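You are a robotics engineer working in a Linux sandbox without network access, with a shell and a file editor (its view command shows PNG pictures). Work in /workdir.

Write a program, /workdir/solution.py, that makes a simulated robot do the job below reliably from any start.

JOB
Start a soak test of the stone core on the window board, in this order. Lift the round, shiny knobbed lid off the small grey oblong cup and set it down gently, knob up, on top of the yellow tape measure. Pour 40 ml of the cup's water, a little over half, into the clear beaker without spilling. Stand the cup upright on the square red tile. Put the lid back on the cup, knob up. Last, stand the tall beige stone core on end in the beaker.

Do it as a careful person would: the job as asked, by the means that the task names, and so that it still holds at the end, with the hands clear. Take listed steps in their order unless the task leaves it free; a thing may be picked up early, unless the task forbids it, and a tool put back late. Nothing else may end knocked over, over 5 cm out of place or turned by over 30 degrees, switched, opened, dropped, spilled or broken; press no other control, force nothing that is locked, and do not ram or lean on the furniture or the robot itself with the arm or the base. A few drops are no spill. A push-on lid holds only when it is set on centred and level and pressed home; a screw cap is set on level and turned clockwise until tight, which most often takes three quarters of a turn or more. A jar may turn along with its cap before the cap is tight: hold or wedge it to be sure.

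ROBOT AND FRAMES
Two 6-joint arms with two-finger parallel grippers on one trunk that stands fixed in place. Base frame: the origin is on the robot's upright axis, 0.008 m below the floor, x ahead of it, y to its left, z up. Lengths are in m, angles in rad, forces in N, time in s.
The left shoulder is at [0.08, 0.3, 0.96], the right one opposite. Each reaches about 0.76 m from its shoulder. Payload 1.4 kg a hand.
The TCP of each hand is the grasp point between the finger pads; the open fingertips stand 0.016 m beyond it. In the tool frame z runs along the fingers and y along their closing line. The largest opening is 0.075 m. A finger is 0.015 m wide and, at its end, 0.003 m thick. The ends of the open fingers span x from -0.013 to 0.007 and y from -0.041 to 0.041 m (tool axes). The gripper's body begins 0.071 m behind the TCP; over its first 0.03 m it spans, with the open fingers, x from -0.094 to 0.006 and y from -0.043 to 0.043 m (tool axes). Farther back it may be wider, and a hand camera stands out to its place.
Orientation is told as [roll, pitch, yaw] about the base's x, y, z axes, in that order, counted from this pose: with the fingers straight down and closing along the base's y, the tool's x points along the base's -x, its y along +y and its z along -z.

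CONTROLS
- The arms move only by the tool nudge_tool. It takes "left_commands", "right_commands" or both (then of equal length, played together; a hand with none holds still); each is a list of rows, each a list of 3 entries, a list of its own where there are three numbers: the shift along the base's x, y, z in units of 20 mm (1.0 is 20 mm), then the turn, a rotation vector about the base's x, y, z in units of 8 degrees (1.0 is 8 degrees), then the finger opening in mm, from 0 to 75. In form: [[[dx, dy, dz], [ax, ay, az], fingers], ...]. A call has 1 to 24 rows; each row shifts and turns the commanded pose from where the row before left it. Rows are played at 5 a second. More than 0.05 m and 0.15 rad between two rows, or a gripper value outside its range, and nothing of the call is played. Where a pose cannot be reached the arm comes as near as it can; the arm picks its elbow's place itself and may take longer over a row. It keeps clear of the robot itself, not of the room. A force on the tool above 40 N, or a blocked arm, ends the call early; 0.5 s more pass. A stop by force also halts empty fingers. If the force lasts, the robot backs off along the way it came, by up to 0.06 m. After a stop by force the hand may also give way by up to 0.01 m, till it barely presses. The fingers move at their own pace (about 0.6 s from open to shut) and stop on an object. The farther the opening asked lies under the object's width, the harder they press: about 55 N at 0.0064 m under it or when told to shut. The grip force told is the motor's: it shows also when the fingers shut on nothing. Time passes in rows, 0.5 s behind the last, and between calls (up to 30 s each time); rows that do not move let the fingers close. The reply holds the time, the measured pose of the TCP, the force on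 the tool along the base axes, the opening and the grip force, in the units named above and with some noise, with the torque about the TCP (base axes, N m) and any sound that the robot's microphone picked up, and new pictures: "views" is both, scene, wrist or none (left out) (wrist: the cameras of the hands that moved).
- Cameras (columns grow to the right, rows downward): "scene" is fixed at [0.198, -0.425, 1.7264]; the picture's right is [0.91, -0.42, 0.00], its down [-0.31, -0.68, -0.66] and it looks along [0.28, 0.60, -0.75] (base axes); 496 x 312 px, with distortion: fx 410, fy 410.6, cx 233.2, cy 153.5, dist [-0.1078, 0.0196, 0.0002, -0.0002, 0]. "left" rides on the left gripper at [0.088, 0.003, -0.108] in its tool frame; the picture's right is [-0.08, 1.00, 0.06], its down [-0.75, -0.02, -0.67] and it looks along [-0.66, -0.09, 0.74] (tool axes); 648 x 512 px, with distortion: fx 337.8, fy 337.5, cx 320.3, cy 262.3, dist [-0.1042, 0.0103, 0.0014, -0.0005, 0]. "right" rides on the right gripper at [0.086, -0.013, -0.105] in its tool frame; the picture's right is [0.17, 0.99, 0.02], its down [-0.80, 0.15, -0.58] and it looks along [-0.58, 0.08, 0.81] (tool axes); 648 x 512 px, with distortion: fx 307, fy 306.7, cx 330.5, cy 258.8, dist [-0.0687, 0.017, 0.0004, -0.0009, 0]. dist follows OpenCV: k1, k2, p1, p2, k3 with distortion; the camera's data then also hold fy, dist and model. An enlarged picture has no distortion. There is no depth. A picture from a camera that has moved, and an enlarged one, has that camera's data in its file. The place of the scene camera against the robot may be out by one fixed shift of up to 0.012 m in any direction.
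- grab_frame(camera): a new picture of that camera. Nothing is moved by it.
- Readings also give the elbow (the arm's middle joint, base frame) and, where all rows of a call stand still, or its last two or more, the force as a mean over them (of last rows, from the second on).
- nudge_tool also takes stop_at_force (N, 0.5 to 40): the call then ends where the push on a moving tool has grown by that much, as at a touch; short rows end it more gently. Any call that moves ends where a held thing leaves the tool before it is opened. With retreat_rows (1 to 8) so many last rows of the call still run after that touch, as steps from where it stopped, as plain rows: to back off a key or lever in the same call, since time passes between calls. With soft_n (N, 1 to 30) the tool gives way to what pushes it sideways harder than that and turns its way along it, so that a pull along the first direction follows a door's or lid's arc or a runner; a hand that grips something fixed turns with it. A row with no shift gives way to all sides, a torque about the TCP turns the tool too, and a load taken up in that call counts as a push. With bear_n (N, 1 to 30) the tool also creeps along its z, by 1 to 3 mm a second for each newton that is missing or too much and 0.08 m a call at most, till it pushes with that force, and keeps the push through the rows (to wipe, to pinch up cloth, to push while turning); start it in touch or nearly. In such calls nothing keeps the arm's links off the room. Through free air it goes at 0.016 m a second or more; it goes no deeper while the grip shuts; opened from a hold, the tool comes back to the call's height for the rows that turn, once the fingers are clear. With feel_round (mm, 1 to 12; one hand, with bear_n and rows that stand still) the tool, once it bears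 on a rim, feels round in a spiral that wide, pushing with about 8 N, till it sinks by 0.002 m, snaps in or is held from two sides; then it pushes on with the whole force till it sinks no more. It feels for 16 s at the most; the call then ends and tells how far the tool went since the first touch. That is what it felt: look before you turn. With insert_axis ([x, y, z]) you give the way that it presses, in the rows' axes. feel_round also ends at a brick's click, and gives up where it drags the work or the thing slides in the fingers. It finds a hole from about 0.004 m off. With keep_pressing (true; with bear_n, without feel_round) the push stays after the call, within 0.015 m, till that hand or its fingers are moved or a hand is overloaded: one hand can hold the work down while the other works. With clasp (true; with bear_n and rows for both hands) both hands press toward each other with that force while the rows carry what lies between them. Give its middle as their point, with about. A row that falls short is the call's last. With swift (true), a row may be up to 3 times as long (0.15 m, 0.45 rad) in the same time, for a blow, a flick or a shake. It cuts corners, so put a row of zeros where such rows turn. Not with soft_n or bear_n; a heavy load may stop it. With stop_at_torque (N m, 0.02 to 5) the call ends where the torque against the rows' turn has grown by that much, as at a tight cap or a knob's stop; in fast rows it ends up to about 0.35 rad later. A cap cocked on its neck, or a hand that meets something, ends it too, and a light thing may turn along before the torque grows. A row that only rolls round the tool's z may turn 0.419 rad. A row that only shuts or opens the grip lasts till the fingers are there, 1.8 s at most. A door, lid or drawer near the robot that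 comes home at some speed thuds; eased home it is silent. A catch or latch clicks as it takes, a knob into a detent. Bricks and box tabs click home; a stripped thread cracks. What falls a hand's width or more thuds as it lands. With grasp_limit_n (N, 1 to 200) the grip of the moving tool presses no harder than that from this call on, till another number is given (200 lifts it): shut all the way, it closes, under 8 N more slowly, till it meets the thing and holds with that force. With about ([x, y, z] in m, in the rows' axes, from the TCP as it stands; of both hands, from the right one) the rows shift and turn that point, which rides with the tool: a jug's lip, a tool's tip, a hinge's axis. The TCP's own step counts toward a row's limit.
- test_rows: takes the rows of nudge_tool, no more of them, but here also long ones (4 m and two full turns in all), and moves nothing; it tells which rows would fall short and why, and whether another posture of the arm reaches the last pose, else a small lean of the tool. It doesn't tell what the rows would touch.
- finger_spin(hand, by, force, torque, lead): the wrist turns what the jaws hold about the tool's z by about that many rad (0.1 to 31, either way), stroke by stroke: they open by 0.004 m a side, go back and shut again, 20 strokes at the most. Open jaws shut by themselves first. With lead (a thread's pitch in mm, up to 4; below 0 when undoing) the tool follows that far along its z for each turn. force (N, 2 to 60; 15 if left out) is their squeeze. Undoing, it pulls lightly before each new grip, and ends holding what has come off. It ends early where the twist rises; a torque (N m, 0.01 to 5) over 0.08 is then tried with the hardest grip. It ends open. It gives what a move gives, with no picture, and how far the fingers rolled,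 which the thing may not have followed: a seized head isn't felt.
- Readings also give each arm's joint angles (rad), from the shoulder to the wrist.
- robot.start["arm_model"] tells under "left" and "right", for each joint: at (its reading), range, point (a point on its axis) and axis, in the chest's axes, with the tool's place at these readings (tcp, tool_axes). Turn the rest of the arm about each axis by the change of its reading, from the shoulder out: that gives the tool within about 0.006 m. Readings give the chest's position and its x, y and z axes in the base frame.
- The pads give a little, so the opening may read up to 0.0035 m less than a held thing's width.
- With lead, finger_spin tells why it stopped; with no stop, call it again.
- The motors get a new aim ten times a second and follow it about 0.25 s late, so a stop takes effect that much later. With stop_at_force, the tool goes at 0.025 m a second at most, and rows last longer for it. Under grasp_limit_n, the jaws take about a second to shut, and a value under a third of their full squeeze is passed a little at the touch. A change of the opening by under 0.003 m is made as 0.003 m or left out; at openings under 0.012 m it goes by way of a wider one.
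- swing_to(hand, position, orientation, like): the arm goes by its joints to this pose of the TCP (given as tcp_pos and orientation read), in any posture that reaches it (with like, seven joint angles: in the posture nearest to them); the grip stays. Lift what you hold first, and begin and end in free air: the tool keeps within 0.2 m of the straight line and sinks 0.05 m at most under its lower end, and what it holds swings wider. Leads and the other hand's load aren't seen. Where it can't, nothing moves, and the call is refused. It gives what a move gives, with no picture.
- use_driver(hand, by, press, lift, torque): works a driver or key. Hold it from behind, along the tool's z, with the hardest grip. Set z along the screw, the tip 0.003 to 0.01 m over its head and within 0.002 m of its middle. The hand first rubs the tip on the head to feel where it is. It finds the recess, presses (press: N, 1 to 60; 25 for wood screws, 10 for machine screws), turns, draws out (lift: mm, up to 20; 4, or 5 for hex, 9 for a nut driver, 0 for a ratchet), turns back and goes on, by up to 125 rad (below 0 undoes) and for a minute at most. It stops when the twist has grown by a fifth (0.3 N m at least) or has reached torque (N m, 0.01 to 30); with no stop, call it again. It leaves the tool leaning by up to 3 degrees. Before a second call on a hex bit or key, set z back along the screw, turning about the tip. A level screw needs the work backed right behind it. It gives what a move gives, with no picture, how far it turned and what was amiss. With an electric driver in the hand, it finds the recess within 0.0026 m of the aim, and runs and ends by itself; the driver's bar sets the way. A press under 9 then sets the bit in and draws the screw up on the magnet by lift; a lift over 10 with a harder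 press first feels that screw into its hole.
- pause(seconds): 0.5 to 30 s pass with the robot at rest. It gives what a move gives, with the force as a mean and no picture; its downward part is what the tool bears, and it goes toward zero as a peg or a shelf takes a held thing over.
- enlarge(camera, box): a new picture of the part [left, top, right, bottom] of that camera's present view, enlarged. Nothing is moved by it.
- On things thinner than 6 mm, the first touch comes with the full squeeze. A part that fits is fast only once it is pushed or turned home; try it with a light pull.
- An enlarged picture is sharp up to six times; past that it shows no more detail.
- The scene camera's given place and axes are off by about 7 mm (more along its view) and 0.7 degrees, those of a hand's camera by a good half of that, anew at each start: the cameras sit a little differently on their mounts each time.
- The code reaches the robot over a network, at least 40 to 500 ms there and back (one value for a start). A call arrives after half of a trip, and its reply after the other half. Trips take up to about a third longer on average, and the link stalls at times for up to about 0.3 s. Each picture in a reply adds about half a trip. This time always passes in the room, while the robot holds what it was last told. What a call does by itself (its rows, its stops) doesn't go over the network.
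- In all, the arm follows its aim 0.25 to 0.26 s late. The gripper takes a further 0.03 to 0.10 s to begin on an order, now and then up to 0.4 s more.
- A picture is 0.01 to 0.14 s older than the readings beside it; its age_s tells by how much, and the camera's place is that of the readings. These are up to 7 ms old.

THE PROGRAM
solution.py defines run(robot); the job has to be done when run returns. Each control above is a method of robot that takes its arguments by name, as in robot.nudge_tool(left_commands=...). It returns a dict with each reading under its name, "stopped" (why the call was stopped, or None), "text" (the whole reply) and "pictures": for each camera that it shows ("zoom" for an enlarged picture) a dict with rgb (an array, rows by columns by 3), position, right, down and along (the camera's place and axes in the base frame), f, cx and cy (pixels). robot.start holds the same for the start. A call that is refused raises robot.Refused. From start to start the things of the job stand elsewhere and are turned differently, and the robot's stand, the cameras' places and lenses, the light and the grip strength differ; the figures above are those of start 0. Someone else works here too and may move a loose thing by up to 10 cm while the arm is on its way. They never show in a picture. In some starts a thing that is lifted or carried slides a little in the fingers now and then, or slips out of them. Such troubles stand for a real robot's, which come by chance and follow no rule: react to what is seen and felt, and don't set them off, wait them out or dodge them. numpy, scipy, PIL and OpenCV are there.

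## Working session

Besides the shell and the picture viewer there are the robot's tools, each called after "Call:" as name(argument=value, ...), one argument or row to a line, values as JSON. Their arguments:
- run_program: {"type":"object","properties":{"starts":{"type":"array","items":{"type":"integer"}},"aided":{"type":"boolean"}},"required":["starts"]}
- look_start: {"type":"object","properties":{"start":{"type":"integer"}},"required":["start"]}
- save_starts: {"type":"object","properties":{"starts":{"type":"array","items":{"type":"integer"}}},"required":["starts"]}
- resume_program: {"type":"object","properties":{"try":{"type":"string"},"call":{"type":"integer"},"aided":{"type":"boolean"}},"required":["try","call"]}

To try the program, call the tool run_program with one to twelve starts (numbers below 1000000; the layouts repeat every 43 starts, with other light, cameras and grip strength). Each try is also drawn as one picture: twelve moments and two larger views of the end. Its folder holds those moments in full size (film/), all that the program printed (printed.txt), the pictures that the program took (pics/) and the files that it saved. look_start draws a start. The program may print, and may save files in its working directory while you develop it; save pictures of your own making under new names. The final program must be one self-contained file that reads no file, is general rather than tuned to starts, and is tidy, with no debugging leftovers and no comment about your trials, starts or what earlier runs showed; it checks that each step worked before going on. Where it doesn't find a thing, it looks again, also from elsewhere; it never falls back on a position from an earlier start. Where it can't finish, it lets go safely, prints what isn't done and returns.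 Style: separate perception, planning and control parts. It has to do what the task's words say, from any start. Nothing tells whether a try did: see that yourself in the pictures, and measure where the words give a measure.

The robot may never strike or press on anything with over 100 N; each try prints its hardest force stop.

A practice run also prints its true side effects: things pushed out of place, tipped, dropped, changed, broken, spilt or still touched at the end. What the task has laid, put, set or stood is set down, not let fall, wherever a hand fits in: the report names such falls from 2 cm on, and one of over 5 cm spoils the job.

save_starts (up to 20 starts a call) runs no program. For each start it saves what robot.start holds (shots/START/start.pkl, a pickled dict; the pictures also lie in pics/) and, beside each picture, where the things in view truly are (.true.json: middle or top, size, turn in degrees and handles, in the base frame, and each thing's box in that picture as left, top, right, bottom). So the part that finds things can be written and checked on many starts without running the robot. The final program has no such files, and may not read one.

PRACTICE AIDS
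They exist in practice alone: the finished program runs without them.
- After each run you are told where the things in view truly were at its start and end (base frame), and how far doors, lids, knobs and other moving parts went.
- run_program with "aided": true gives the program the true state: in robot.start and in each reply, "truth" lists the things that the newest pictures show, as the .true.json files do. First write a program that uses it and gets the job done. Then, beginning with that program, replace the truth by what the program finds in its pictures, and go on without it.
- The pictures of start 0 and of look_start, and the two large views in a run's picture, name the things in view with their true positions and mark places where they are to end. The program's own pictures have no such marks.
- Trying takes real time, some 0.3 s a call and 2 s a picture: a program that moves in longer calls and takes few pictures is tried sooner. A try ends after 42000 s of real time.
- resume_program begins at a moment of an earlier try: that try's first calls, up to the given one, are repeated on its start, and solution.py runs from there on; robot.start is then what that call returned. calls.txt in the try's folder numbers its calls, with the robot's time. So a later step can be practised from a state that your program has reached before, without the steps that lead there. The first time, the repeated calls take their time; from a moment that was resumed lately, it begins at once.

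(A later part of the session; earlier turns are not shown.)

```bash
cd /workdir && wc -l src/* && ls dev tmp | head -100
```

```text
   31 src/00_head.py
  128 src/10_geometry.py
  161 src/20_robot.py
  164 src/25_things.py
  243 src/30_views.py
  222 src/35_board.py
  169 src/40_finding.py
  373 src/50_planning.py
  143 src/70_arm.py
  231 src/75_hand.py
  187 src/90_job.py
 2052 total
dev:
build.py
dry.py
ed.py
ex1.py
ex2.py
ex2b.py
ex3.py
ex4.py
ex5.py
ex6.py
kin.py
sol.py
spy.py
util.py
vis0.py

tmp:
J.pkl
R.pkl
T615.pkl
a.png
allposes11.pkl
allposes29.pkl
allposes6.pkl
b.png
board0.pkl
board11.pkl
board13.pkl
board19.pkl
board2.pkl
board23.pkl
board27.pkl
board29.pkl
board31.pkl
board6.pkl
cal.py
cal2.py
cal3.py
cal4.py
d0.py
d1.py
d10.py
d2.py
d3.py
d4.py
d5.py
d6.py
d7.py
d8.py
d9.py
e.py
fing.py
found0.pkl
found11.pkl
found13.pkl
found19.pkl
found2.pkl
found23.pkl
found27.pkl
found29.pkl
found31.pkl
found6.pkl
fr.py
je.py
k0.txt
k1.txt
kin.py
kk.sh
links.pkl
o1
o2
opt.py
ortho.py
p1.py
p2.py
p3.py
p4.py
p5.py
poses11.pkl
poses29.pkl
poses6.pkl
r1.py
r2.py
r3.py
r4.py
r5.py
r6.py
r7.py
right8.pkl
route.pkl
scene0.pkl
scene11.pkl
scene13.pkl
scene19.pkl
scene2.pkl
scene23.pkl
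scene27.pkl
scene29.pkl
scene31.pkl
```

```bash
cd /workdir && cat src/50_planning*
```

```text
# ======================================================================================
# Planning
# ======================================================================================

SPINS = pose(rotation=about(2, np.arange(0, 360, 10) * DEG))
STAND_OFF, LIFT = 0.07, 0.025
NO_CARGO = np.zeros((0, 3))


def backed(tools, distance=STAND_OFF):
    """Tool poses drawn back along their fingers."""
    return shifted(tools, -distance * tools[..., :3, 2])


def cheapest(options):
    return min(options, key=lambda option: option.cost)


def same_poses(thing):
    """The poses in which a thing looks just as it stands."""
    return thing.pose @ SPINS[::1 if thing.shape.round else len(SPINS) // 2]


def turned_like(thing, frame):
    """Of the poses in which a thing looks as it stands, the one that is turned like a frame."""
    frames = same_poses(thing)
    return frames[(frames[:, :3, 0] @ frame[:3, 0]).argmax()]


def squared(grip, grasp):
    """A thing's pose in the tool frame, once the fingers have shut on it near a grasp."""
    off = grip @ grasp
    return pose(off[:3, 3] * [1, 0, 1], about(1, np.arctan2(-off[2, 0], off[0, 0]))) @ inv(grasp)


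@dataclass
class Grasps:
    """The tool's poses in a thing's frame, and their costs, for gripping a width with a force."""
    tools: np.ndarray
    costs: np.ndarray
    width: float
    force: float

    @property
    def opening(self):
        """How wide the fingers open for them."""
        return self.width + 0.014

    @classmethod
    def by_knob(cls):
        pitch = np.arange(20, 66, 5)
        tools = backed(pose(0.022 * UP, aimed(pitch * DEG, 0)), 0.009)
        return cls(tools, ((pitch - 35) / 20)**2, 0.019, 40)

    @classmethod
    def across_cup(cls):
        pitch, offset, height = grid(np.arange(10, 71, 10), [-0.02, -0.003, 0.014], [0.056, 0.064])
        lever = offset - (0.071 - height) * np.tan(pitch * DEG)
        costs = ((pitch - 40) / 50)**2 + (lever / 0.025)**2 + 50 * (height - 0.056)
        return cls(pose(np.c_[offset, 0 * offset, height], aimed(pitch * DEG, 0)), costs, 0.06, 45)

    @classmethod
    def by_cup_wall(cls):
        """For moving the cup out of a place where the hand has no room around it."""
        pitch, heading, end = grid([30, 40, 50], [0, np.pi], [0, 1])
        walls = pose(rotation=about(2, end * np.pi / 2)) @ pose(
            [0, 0.0282, 0.068] + np.outer(end, [0, 0.02, 0]), about(0, -HOLLOW.SLOPE))
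        tools = walls @ pose(rotation=aimed(pitch * DEG, heading))
        return cls(tools, 4 + ((pitch - 35) / 30)**2, 0.003, 45)

    @classmethod
    def across_core(cls):
        pitch, height = grid(np.arange(30, 91, 10), [0.116, 0.128])
        costs = ((pitch - 50) / 50)**2 + (height - 0.116) / 0.04
        return cls(pose(np.outer(height, UP), aimed(pitch * DEG, 0)), costs, 0.056, 60)


GRASPS = {LID: [Grasps.by_knob()], CORE: [Grasps.across_core()],
          CUP: [Grasps.across_cup(), Grasps.by_cup_wall()]}


def pouring(beaker, side, heading, veer, tilt):
    """The cup's poses with its lip over the beaker, as low as the beaker's rim lets it be.

    It is tilted toward a side of its own, which points to a heading; that veers as it tilts.
    """
    side, heading, tilt = np.broadcast_arrays(side, heading + veer * (1 - tilt), tilt)
    rotation = about(2, heading) @ about(1, tilt) @ about(2, -side)
    lip = HOLLOW.rim[(about(2, side)[..., 0] @ HOLLOW.rim.T).argmax(-1)]
    frames = pose(beaker.top - 0.01 * about(2, heading)[..., 0], rotation) @ pose(-lip)
    points = apply(frames, np.linspace(lip, lip * [0.93, 0.88, 0], 12, axis=-2)) - beaker.top
    outside = np.maximum(norm(points[..., :2], axis=-1) - 0.045, 0)
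    return shifted(frames, UP * (0.011 - (points[..., 2] + outside).min(-1, keepdims=True)))


@dataclass
class Hold:
    """A thing's pose, the tool's pose in the thing's frame, and what that choice costs."""
    frame: np.ndarray
    grasp: np.ndarray
    cost: float


class Planner:
    """Weighs poses and ways for a hand and its cargo among obstacles."""

    def __init__(self, arm, obstacles, opening, cargo=NO_CARGO):
        self.linkage = arm.errors.linkage
        column = self.linkage.base + np.r_[ring(-0.3, 0.06, count=12), ring(0.1, 0.06, count=12)]
        self.obstacles = [*obstacles, Solid(DECK), Solid(column)]
        stalk = np.linspace(arm.mount[:3, 3], MOTOR.mean(0), 5)
        self.points = np.vstack([*both_fingers(np.r_[FINGER, skin(FINGER, 0.03)], opening),
                                 skin(PALM, 0.04), MOTOR, stalk, apply(arm.mount, CAMERA), cargo])
        self.radii = np.r_[np.zeros(len(self.points)), [ARM_RADIUS] * 4]

    def _clearance(self, tools, joints):
        _, elbow, wrist, swivel = np.moveaxis(self.linkage.forward(joints)[1], -2, 0)
        links = np.stack([swivel, wrist, (3 * wrist + elbow) / 4, (wrist + elbow) / 2], -2)
        points = np.float32(np.concatenate([apply(tools, self.points), links], -2))
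        return np.stack([(solid.distance(points, 0.08) - self.radii).min(-1)
                         for solid in self.obstacles], -1)

    def costs(self, paths, extra=0.0, most=12):
        """What each path costs in closeness to joint limits and obstacles; inf if it won't do.

        Only the most promising paths are tested for obstacles, more only if none of these do.
        """
        joints, spare = self.linkage.inverse(paths)
        spare = spare.min(-1)
        strain = np.where(spare > 0.02, extra + (0.08 / np.maximum(spare, 0.02))**2, np.inf)
        strain += 0.1 * (joints[..., 4:]**2).sum(-1).mean(-1)
        costs, order = np.full(len(paths), np.inf), np.argsort(strain)[:np.isfinite(strain).sum()]
        for first in range(0, len(order), most):
            some = order[first:first + most]
            if strain[some[0]] > costs.min() - 0.5 * first / most:
                break
            room = self._clearance(paths[some], joints[some]).min(-2)
            crowding = ((0.016 / room)**2 - 0.16).sum(-1)
            costs[some] = np.where(room.min(-1) > 0.004, strain[some] + crowding, np.inf)
        return costs

    def allows(self, path):
        """Whether a path is just about within reach and clear."""
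        joints, spare = self.linkage.inverse(path)
        return spare.min() > 0 and self._clearance(path, joints).min() > 0.001

    def hold(self, frames, choices, extra=0.0, rise=LIFT):
        """The best of a thing's poses and of its grasps, for taking it up or setting it down."""
        tools = (frames[:, None] @ choices).reshape(-1, 4, 4)
        stations = [backed(tools), backed(tools, STAND_OFF / 2), tools, shifted(tools, UP * rise)]
        costs = self.costs(np.stack(stations, 1), np.tile(extra, len(frames)))
        frame, grasp = divmod(costs.argmin(), len(choices))
        return Hold(frames[frame], choices[grasp], costs.min())

    def pour(self, beaker, grasp):
        """The side, heading and veer for pouring with a grasp, and the cost."""
        ways = np.column_stack(grid(np.array([-58, -45, -32, 32, 45, 58]) * DEG,
                                    np.arange(0, 360, 20) * DEG, [-0.7, 0, 0.7]))
        frames = pouring(beaker, *ways.T[..., None], np.array([0, 20, 35, 45, 55, 69]) * DEG)
        costs = self.costs(frames @ grasp, abs(abs(ways[:, 0]) - 45 * DEG))
        return ways[costs.argmin()], costs.min()

    def route(self, start, goal):
        """A clear path: direct, or lifted, drawn in and turned into line with the arm."""
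        reach = max(norm((end[:3, 3] - self.linkage.base)[:2]) for end in (start, goal))
        radii = {0.17, *(max(reach - pull, 0.21) for pull in (0, 0.05, 0.12, 0.22, 1))}
        paths = np.array([self._detour(start, goal, *how) for how in product(
            (-1, 0, 0.03, 0.06, 0.1, 0.15), radii, (0, 0.7))])
        runs = norm(np.diff(paths[..., :3, 3], axis=1, prepend=paths[:, :1, :3, 3]), axis=2).cumsum(1)
        joints, spares = self.linkage.inverse(paths)
        efforts = runs[:, -1] + 0.05 * abs(np.diff(joints, axis=1)).sum((1, 2))
        efforts[spares.min(1) < min(0.02, *spares[0, [0, -1]]) - 0.01] = np.inf
        best, least = None, np.inf
        for k in np.argsort(efforts):
            if efforts[k] >= least:
                break
            cost = efforts[k] + self._risk(self._clearance(paths[k], joints[k]), runs[k, :, None])
            if cost < least:
                best, least = paths[k], cost
        if best is None:
            raise Trouble("there is no clear way for the hand")
        return best

    def _detour(self, start, goal, lift, radius, ease):
        base, height = self.linkage.base, max(start[2, 3], goal[2, 3]) + lift
        outward = [(end[:3, 3] - base) * [1, 1, 0] for end in (start, goal)]
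        first, second = (
            pose(end[:3, 3] + UP * max(height - end[2, 3], 0) + out * min(radius / norm(out) - 1, 0),
                 about(2, ease * np.arcsin(end[:3, 1] @ out / norm(out))) @ end[:3, :3])
            for end, out in zip((start, goal), outward))
        return np.vstack([line(start, first, count=8), arc(first, second, base),
                          line(second, goal, count=8)])

    @staticmethod
    def _risk(room, run):
        """A path has to have room, less so near its ends if these are tight."""
        wanted = np.minimum(np.minimum(room[0] + run / 5, room[-1] + (run[-1] - run) / 5), 0.027)
        if (room < np.minimum(np.minimum(room[0], room[-1]) - 0.004, 0.005)).any():
            return np.inf
        return (np.maximum(wanted - room, 0).max(0)**2).sum() / 0.02**2

    def outlook(self, tools, shown, near):
        """Of poses that show these shares of something, a good one close to a pose."""
        away = step_between(near, tools)
        extra = (8 * norm(away[:, :3], axis=1) + norm(away[:, 3:], axis=1)
                 + np.interp(shown, [0.3, 0.6, 1], [15, 1.6, 0], left=np.inf))
        costs = self.costs(tools[:, None], extra / 3)
        if np.isinf(costs.min()):
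            raise Trouble("there is no place to look from")
        return tools[costs.argmin()]


def viewpoints(arm, target, level):
    """Tool poses with a target before the camera; with level, the hand keeps its tilt."""
    headings = bearing(target - arm.errors.linkage.base) + np.arange(-45, 46, 15) * DEG
    if level:
        rotation = arm.aim[:3, :3]
        rotations = about(2, headings + np.pi / 2 - bearing(rotation[:, 1])) @ rotation
    else:
        rotations = aimed(*grid(np.arange(10, 51, 8) * DEG, headings[1::2]))
    spots = grid([0.04, 0.01, -0.03], [-0.1, -0.05, 0, 0.05, 0.1], np.arange(0.03, 0.32, 0.04))
    return (pose(target, rotations)[:, None] @ pose(-np.column_stack(spots))).reshape(-1, 4, 4)


@dataclass
class Place:
    """Where a thing is to stand: on a base, or without one at a spot of the board."""
    base: Thing = None
    spot: np.ndarray = None
    inside: bool = False

    @property
    def point(self):
        if self.base is None:
            return self.spot[:3, 3]
        return self.base.foot + BEAKER_FLOOR * UP if self.inside else self.base.top

    @property
    def rise(self):
        """How high over it a thing has to arrive."""
        return 0.11 if self.inside else LIFT

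    def holds(self, thing):
        """Whether a thing stands there, well within the edges of the base."""
        if self.base is None:
            return norm(thing.foot - self.point) < 0.02
        off = abs((thing.foot - self.point) @ self.base.pose[:3, :3])
        leeway = {CUP: (0.008, 0.0045), TILE: (0.02, 0.02)}.get(self.base.shape, (0.011, 0.011))
        return not thing.missing and (off < (*leeway, 0.006)).all()

    def frames(self, thing):
        """The poses that a thing may have there."""
        if self.base is None:
            return same_poses(replace(thing, pose=self.spot))
        return pose(self.point) @ SPINS


@dataclass
class Move:
    """An arm takes a thing with a hold, which is one of some grasps, to bring it to a place."""
    arm: object
    thing: Thing
    grasps: Grasps
    hold: Hold
    place: Place
    cost: float


class Tactics:
    """Chooses the arm and the grasp for a task, and a move that makes way for it if need be."""

    SECOND_ARM, DETOUR = 1.0, 3.0

    def __init__(self, scene, arms):
        self.scene, self.arms = scene, arms

    def next_move(self, thing, place, pour=False):
        """The move that brings a thing to a place, or the one that has to come before it."""
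        core = self.scene.core
        uses = {arm: self._uses(arm, thing, place, pour) + k * self.SECOND_ARM
                for k, arm in enumerate(self.arms)}
        fair = min(costs.min() for costs in uses.values()) + self.DETOUR + 1
        best = self._first_move(thing, place, uses, fair)
        if best.cost > fair + self.DETOUR and thing is not core:
            with core.supposed(pose()):
                freed = self._first_move(thing, place, uses, fair)

            def afterwards():
                planner, hold = self._planner(freed.arm, thing, freed.grasps), freed.hold
                return freed.cost + planner.hold(hold.frame[None], hold.grasp[None]).cost

            if freed.cost + self.DETOUR < best.cost:
                best = cheapest([best, *self._detours(core, afterwards)])
        if np.isinf(best.cost):
            raise Trouble(f"no hand can bring the {thing.name} to its place")
        return best

    def parking(self, hand):
        """A free spot close by where a hand can set down what it holds."""
        def cost(place, crowding):
            hold = planner.hold(place.frames(thing), inv(hand.grip)[None])
            return hold.cost + crowding + 10 * norm(place.point - thing.foot)

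        thing = hand.held
        planner = self._planner(hand, thing, hand.grasps)
        return min(self._free_spots(thing), key=lambda option: cost(*option))[0]

    def _first_move(self, thing, place, uses, fair):
        """The thing goes to its place at once if that costs little, else maybe by a free spot."""
        def direct():
            holds = {arm: self._planner(arm, thing, grasps).hold(same_poses(thing), grasps.tools, use)
                     for arm, use in uses.items()}
            return cheapest(Move(arm, thing, grasps, hold, place, hold.cost)
                            for arm, hold in holds.items())

        grasps = GRASPS[thing.shape][0]
        move = direct()
        if move.cost < fair:
            return move
        return cheapest([move, *self._detours(thing, lambda: direct().cost)])

    def _planner(self, arm, thing, grasps, cargo=NO_CARGO):
        return Planner(arm, self.scene.obstacles(thing), grasps.opening, cargo)

    def _each_grasp(self, arm, thing, grasps, frames, rise=LIFT):
        planner = self._planner(arm, thing, grasps)
        return [planner.hold(frames, tool[None], cost, rise)
                for tool, cost in zip(grasps.tools, grasps.costs)]

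    def _uses(self, arm, thing, place, pour):
        """What each grasp costs once the thing is in the hand."""
        grasps = GRASPS[thing.shape][0]
        holds = self._each_grasp(arm, thing, grasps, place.frames(thing), place.rise)
        for hold in holds:
            if pour and np.isfinite(hold.cost):
                cargo = apply(inv(hold.grasp), thing.shape.skin)
                planner = self._planner(arm, thing, grasps, cargo)
                hold.cost += planner.pour(self.scene.beaker, hold.grasp)[1]
        return np.array([hold.cost for hold in holds])

    def _detours(self, thing, afterwards):
        """Moves of a thing to free spots, each with the cost of what follows."""
        spots = []
        for place, crowding in self._free_spots(thing):
            with thing.supposed(place.spot):
                spots.append((place, self.DETOUR + crowding + afterwards()))
        for arm, grasps in product(self.arms, GRASPS[thing.shape]):
            planner = self._planner(arm, thing, grasps)
            takes = self._each_grasp(arm, thing, grasps, same_poses(thing))
            for place, later in spots:
                costs = [take.cost + later for take in takes]
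                put = planner.hold(place.frames(thing), grasps.tools, costs)
                hold = next(take for take in takes if np.array_equal(take.grasp, put.grasp))
                yield Move(arm, thing, grasps, hold, place, put.cost)

    def _free_spots(self, thing):
        """Places on the bare board between the job's things, and how crowded each one is."""
        board = self.scene.board
        ends = [apply(inv(board.frame), each.foot)[1] for each in self.scene.things]
        points = apply(board.frame, np.column_stack(
            grid(np.arange(0.07, 0.22, 0.02), np.arange(min(ends) + 0.05, max(ends), 0.02), 0)))
        points = np.r_[[[*thing.foot[:2], board.height]], points]
        radius = norm(thing.shape.corners[:, :2], axis=1).max()
        room = np.min([solid.distance(points + 0.015 * UP, 0.12)
                       for solid in self.scene.obstacles(thing)[1:]], 0) - radius
        free = (room > 0.012) & board.covers(points, 0.055)
        chosen = [0] if free[0] else []
        for k in np.argsort(-room + 0.05 * norm(points - thing.foot, axis=1)):
            if free[k] and all(norm(points[k] - points[j]) > 0.05 for j in chosen):
                chosen.append(k)
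        headings = bearing(points - np.mean([arm.errors.linkage.base for arm in self.arms], 0))
        return [(Place(spot=pose(points[k], about(2, headings[k] + yaw))), (0.02 / room[k])**2)
                for k in chosen[:14] for yaw in ([0] if thing.shape.round else [-0.6, 0, 0.6])]
```

```bash
cd /workdir && cat src/70_arm.py src/75_hand.py
```

```text
# ======================================================================================
# Control: one arm
# ======================================================================================

BRISK, STEADY, SLOW, GENTLE = 0.18, 0.12, 0.06, 0.02
ROW_TIME = 0.2


class Arm:
    """Moves a hand to true poses, in spite of its soft joints and their friction."""

    # How far each joint sags under a load (rad per N m), and rests short of its command: always
    # (rad), and besides by a share of its sag.
    SOFTNESS = np.array([0.0125] * 3 + [0.1] * 3)
    LAG = np.array([0.004, 0.007, 0.008, 0.006, 0.0055, 0.004])
    DRAG = np.array([0, 0.12, 0.16, 0.05, 0.05, 0])
    LEVERS = np.array([0.2, 0.2, 0.2, 0.15, 0.15, 0.15])

    def __init__(self, robot, side):
        self.robot, self.side = robot, side
        self.errors = ArmErrors(Linkage(robot.start, side))
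        self.opening, self.load, self.lost = WIDE_OPEN, 0.0, False
        self.way, self.trim = np.zeros(6), np.zeros(6)
        self._read(robot.start)
        self.command = self.aim = self.posture.tool
        self.mount = inv(self.posture.tool) @ camera_pose(robot.start["pictures"][side])
        self.view = View(robot.start["pictures"][side], self.errors, self.posture)

    @property
    def tool(self):
        """The tool's true pose."""
        return self.errors.true_tool(self.posture)

    def picture(self):
        """A new view from the hand's camera."""
        picture = self.robot.grab_frame(camera=self.side)["pictures"][self.side]
        self._note(camera_pose(picture) @ inv(self.mount), self.posture.opening)
        self.view = View(picture, self.errors, self.posture)
        return self.view

    def close_up(self, points):
        """An enlarged view of the part of the last picture that shows some points."""
        pixels = self.view.project(points)
        corners = np.clip([pixels.min(0) - 10, pixels.max(0) + 10], 0, self.view.lens.size - 1)
        reply = self.robot.enlarge(camera=self.side, box=corners.astype(int).ravel().tolist())
        return View(reply["pictures"]["zoom"], self.errors, self.posture)

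    def follow(self, path, speed):
        """Move along true tool poses, setting off and arriving softly."""
        path = np.r_[line(self.aim, path[0])[:-1], path]
        joints, steps = self._joints(path), step_between(path[:-1], path[1:])
        effort = np.max([norm(steps[:, :3], axis=1), 0.25 * norm(steps[:, 3:], axis=1),
                         (self.LEVERS * abs(np.diff(joints, axis=0))).max(1)], axis=0)
        run = np.r_[0, np.cumsum(effort + 1e-9)]
        rows = np.arange(int(np.ceil(run[-1] / speed / ROW_TIME)) + 2)
        pace = np.minimum(np.minimum(rows + 1, len(rows) - rows - 0.5), 3)
        marks = run[-1] * np.cumsum(pace) / pace.sum()
        self._play(np.column_stack([np.interp(marks, run, each) for each in joints.T]))

    def move(self, goal, speed=SLOW):
        """Move straight to a true tool pose."""
        self.follow(goal[None], speed)

    def swing(self, goal):
        """Swing round the arm's base to a true tool pose."""
        self.follow(arc(self.aim, goal, self.errors.linkage.base), BRISK)

    def settle(self, goal, tolerance, point=(0, 0, 0)):
        """Work a point of the tool to where it belongs at a pose close by."""
        if norm(self.tool[:3, 3] - self.aim[:3, 3]) > 0.02:
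            raise Trouble(f"something holds up the {self.side} hand")
        wanted = self._joints(goal)
        for _ in range(5):
            if norm(apply(self.tool, point) - apply(goal, point)) < tolerance:
                return
            miss = wanted - self._joints(self.tool)
            turning = (miss * self.way < 0) & (abs(miss) > 0.002)
            moved = wanted - self._joints(self.aim)
            self.trim = self.trim + np.where(turning, 0.3, 0.9) * (miss - moved)
            self.way, self.aim = np.where(turning, np.sign(miss), self.way), goal
            self._play([wanted])

    def set_fingers(self, opening, **options):
        """Open or shut the fingers, and wait for them."""
        self.opening, joints = opening, self.posture.joints
        still = self.errors.nominal.forward(joints - self.load * self._sag(joints))[0]
        self._send(still[None], **options)

    def bear(self, load):
        """Take up a load (kg) on the spot, or hand it over."""
        loads = np.linspace(self.load, load, 2 + int(abs(load - self.load) / 0.2))[1:]
        self.load = load
        self._play([self._joints(self.aim)] * len(loads), loads)

    def weigh(self):
        """Work out the load from how far the joints give."""
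        joints = self.posture.joints
        given = joints - self.errors.nominal.inverse(self.command)[0] + self.LAG * self.way
        sag = self._sag(joints) - self.DRAG * abs(self._sag(joints)) * self.way
        self.load = max(given @ sag / (sag @ sag), 0)

    def _sag(self, joints):
        return self.SOFTNESS * self.errors.nominal.torques(joints, 1.0, np.zeros(4))

    def _joints(self, tools):
        return self.errors.linkage.inverse(tools)[0]

    def _read(self, reply):
        rotation = Rotation.from_euler("xyz", reply[self.side + "_orientation"]).as_matrix()
        self._note(pose(reply[self.side + "_tcp_pos"], rotation @ FINGERS_DOWN),
                   reply[self.side + "_opening"])

    def _note(self, tool, opening):
        joints = self.errors.nominal.inverse(tool)[0]
        self.posture = Posture(tool, joints, opening, self.load, self.way)

    def _play(self, joints, loads=()):
        """Go through true joint angles, one set to a row."""
        commands, last = [], self._joints(self.aim)
        for angles, load in zip_longest(joints, loads, fillvalue=self.load):
            self.way = np.clip(self.way + (angles - last) / 0.002, -1, 1)
            self.trim, last = self.trim * np.exp(-norm(angles - last) / 0.3), angles
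            sag = load * self._sag(angles)
            commands.append(angles - self.errors.offsets(angles, load, self.way) - sag
                            + (self.LAG + self.DRAG * abs(sag)) * self.way + self.trim)
        self.aim = self.errors.linkage.forward(last)[0]
        self._send(self.errors.nominal.forward(np.array(commands))[0])

    def _send(self, commands, **options):
        rows = []
        for step in step_between(np.r_[[self.command], commands[:-1]], commands):
            parts = 1 + int(max(norm(step[:3]) / 0.049, norm(step[3:]) / 0.147))
            rows += parts * [[(step[:3] / parts / 0.02).tolist(),
                              (step[3:] / parts / (8 * DEG)).tolist(), 1000 * self.opening]]
        self.command = commands[-1]
        for first in range(0, len(rows), 24):
            reply = self.robot.nudge_tool(
                **{self.side + "_commands": rows[first:first + 24]}, **options)
            self._read(reply)
            if reply["stopped"]:
                self.command, self.aim, self.trim = self.posture.tool, self.tool, np.zeros(6)
                self.lost = "left the tool" in reply["stopped"]
                raise Trouble(f"the {self.side} arm stopped: {reply['stopped']}")
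# ======================================================================================
# Control: looking, taking, pouring and setting down
# ======================================================================================

def expect(thing, before):
    """Make sure that a thing still stands where it was."""
    if thing.missing or norm(thing.foot - before[:3, 3]) > 0.012:
        raise Trouble(f"the {thing.name} isn't where it was")


class Hand(Arm):
    """An arm at work on the board.

    The grip is the held thing's pose in the tool frame; slid is how far that has changed.
    """

    MOST_SLIDE = 0.012

    def __init__(self, robot, side):
        super().__init__(robot, side)
        self.scene = self.held = self.grasps = self.grip = None
        self.slid = 0.0

    def planner(self, laden=True):
        cargo = apply(self.grip, self.held.shape.skin) if self.held and laden else NO_CARGO
        opening = max(self.opening, self.posture.opening)
        return Planner(self, self.scene.obstacles(self.held), opening, cargo)

    def go(self, goal):
        """Go to a pose round whatever is in the way."""
        if norm(step_between(self.aim, goal)) > 1e-3:
            self.follow(self.planner().route(self.aim, goal), STEADY if self.held else BRISK)

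    def look(self):
        """Take a picture and learn from it; gives the things that it showed."""
        view = self.picture()
        self._feel_grip()
        if self.held:
            grip = seat(view, self.held, self.grip)
            if grip is None:
                self.slid += self.MOST_SLIDE
            else:
                self.slid += norm((inv(grip) - inv(self.grip))[:3, 3])
                self.grip = grip
            self.held.pose = view.tool @ self.grip
        return self.scene.update(view, self.held)

    def _feel_grip(self):
        thing = self.held
        if thing and (self.lost or self.posture.opening < self.grasps.width - 0.012):
            thing.pose, thing.missing = self.tool @ self.grip, True
            thing.foot[2] = self.scene.board.height
            self.held, self.load, self.lost = None, 0.0, False
            raise Trouble(f"the {thing.name} slipped out of the fingers")

    def _expect_firm(self):
        if self.slid >= self.MOST_SLIDE:
            raise BadGrip(f"the {self.held.name} has slid in the fingers")

    def face(self, thing, near, suits=None):
        """Go where the camera shows a thing, close to a pose; suits may rule out camera places."""
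        tools = np.r_[[near], viewpoints(self, (thing.foot + thing.top) / 2, bool(self.held))]
        camera = self.view.carried_to(np.eye(4))
        cargo = self.held.solids(self.grip) if self.held else []
        points = apply(thing.pose, thing.shape.corners)
        seen, eyes = camera.sees(apply(inv(tools), points), cargo), apply(tools, camera.eye)
        lifted = np.broadcast_to(points + 0.003 * UP, (*seen.shape, 3))
        for solid in self.scene.screens(thing, self.held, self.scene.lid):
            seen &= ~solid.hides(eyes[:, None], lifted)
        shown = seen.mean(1) * (suits(eyes) if suits else 1)
        self.go(self.planner().outlook(tools, shown, near))

    def inspect(self, thing, near):
        """Look whether a thing still stands where it is thought to."""
        before = thing.pose
        self.face(thing, near)
        if thing not in self.look():
            thing.missing = True
        expect(thing, before)

    def search(self, thing, points):
        """Look for a missing thing at each of the points, each time from a new place."""
        def suits(eyes):
            return norm(eyes[:, None] - tried, axis=2).min(1) > 0.04

        tried = [self.view.eye]
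        for point in points:
            if thing.missing:
                with suppress(Trouble):
                    self.face(replace(thing, pose=pose(point), shape=SEARCHED), self.aim, suits)
                    self.look()
                    tried.append(self.view.eye)
        if thing.missing:
            raise Trouble(f"the {thing.name} can't be found")

    def measure_water(self):
        """Look into the standing cup; gives the volume of its water."""
        cup, low = self.scene.cup, HOLLOW.waterline(0.008)

        def suits(eyes):
            shown = HOLLOW.shows(apply(inv(cup.pose), eyes)[:, None], low).mean(1)
            return np.minimum(shown / 0.35, 1)

        before = cup.pose
        self.face(cup, self.aim, suits)
        self.look()
        expect(cup, before)
        return gauge(self.close_up(apply(cup.pose, cup.shape.corners)), cup)

    def take(self, move):
        """Grasp a thing and lift it a little."""
        thing, hold, self.grasps = move.thing, move.hold, move.grasps

        def goal():
            return turned_like(thing, hold.frame) @ hold.grasp

        self.opening = self.grasps.opening
        self.go(backed(goal()))
        if thing not in self.look() and not thing.missing:
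            self.inspect(thing, self.aim)
            self.go(backed(goal()))
        expect(thing, hold.frame)
        approach = line(backed(goal(), STAND_OFF - 0.015), shifted(goal(), 0.001 * UP))
        if not Planner(self, self.scene.obstacles(thing), self.opening).allows(approach):
            raise Trouble(f"there is no room for the hand at the {thing.name}")
        self.follow(approach, SLOW)
        self.look()
        expect(thing, hold.frame)
        self.settle(goal(), 0.0025)
        self.set_fingers(0.0, grasp_limit_n=self.grasps.force)
        if abs(self.posture.opening - self.grasps.width) > 0.005:
            raise Trouble(f"the fingers missed the {thing.name}")
        self.grip = squared(inv(self.tool) @ turned_like(thing, hold.frame), hold.grasp)
        self.held, self.slid, self.lost = thing, 0.0, False
        self._lift()

    def _lift(self):
        thing, low = self.held, self.aim
        self.bear(thing.mass)
        self.move(shifted(low, LIFT * UP))
        self.weigh()
        self.look()
        if self.slid >= self.MOST_SLIDE:
            self.move(low)
            self.let_go()
            raise Trouble(f"the {thing.name} slid in the fingers")

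    def put(self, place):
        """Set the held thing down softly, let go, and make sure that it stands there."""
        thing, base = self.held, place.base
        hold = self.planner(False).hold(place.frames(thing), inv(self.grip)[None], rise=place.rise)
        if np.isinf(hold.cost):
            raise BadGrip(f"the hand can't bring the {thing.name} to its place")

        def goal(rise):
            return pose(place.point + rise * UP, hold.frame[:3, :3]) @ inv(self.grip)

        if base:
            self.inspect(base, goal(place.rise + 0.015))
        self.go(goal(place.rise))
        for rise in (0.105, 0.065, 0.008) if place.inside else (0.007,):
            before = base and base.pose
            self.move(goal(rise))
            self.look()
            if base:
                expect(base, before)
                self.settle(goal(rise), 0.002, self.grip[:3, 3])
        self.move(goal(-0.003), GENTLE)
        self.let_go()
        self.inspect(thing, self.aim)
        if not place.holds(thing):
            raise Trouble(f"the {thing.name} doesn't stand well in its place")

    def let_go(self):
        """Hand the weight over to what is underneath, open the fingers and draw them back."""
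        thing, self.held = self.held, None
        self.bear(0.0)
        thing.pose = self.tool @ self.grip
        self.set_fingers(self.grasps.opening)
        self.move(backed(self.aim))

    def back_off(self):
        """After trouble, get clear of the things nearby."""
        with suppress(Trouble):
            self._feel_grip()
        if self.held:
            low = self.scene.beaker.top[2] + 0.02 - (self.aim @ self.grip)[2, 3]
            path = line(self.aim, shifted(self.aim, max(low, 0) * UP))
        else:
            if not self.opening:
                self.set_fingers(self.grasps.opening)
            path = line(self.aim, backed(self.aim))
        within_reach = np.cumprod(self.errors.linkage.inverse(path[1:])[1] > 0.03).sum()
        self.follow(path[:1 + within_reach], SLOW)

    def pour(self, water, keep):
        """Tilt the cup over the beaker till it keeps only so much of its water."""
        beaker = self.scene.beaker
        way, cost = self.planner().pour(beaker, inv(self.grip))
        if np.isinf(cost):
            raise BadGrip("the hand can't tilt the cup over the beaker")

        def tools(tilts):
            return pouring(beaker, *way, tilts) @ inv(self.grip)

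        def tilt_for(capacity):
            return HOLLOW.tilt_for(capacity, way[0])

        self.inspect(beaker, tools(0))
        self._expect_firm()
        self.go(tools(0))
        before, tilt, last = beaker.pose, tilt_for(water.left) - 9 * DEG, tilt_for(keep)
        done = [tools(np.linspace(0, tilt, 12))]
        try:
            self.follow(done[-1], STEADY)
            self.look()
            expect(beaker, before)
            self.settle(tools(tilt), 0.005)
            more, water.left = last - tilt - 3 * DEG, None
            for _ in range(5):
                done.append(tools(np.linspace(tilt, tilt + more, 6)))
                self.follow(done[-1], GENTLE)
                self.look()
                tilt += more
                more = last - tilt_for(HOLLOW.capacity(self.held.pose[:3, :3]))
                if more < 0.4 * DEG:
                    break
            self.robot.pause(seconds=1)
        finally:
            if self.held and not self.lost:
                self.follow(np.vstack(done)[::-1], STEADY)
```

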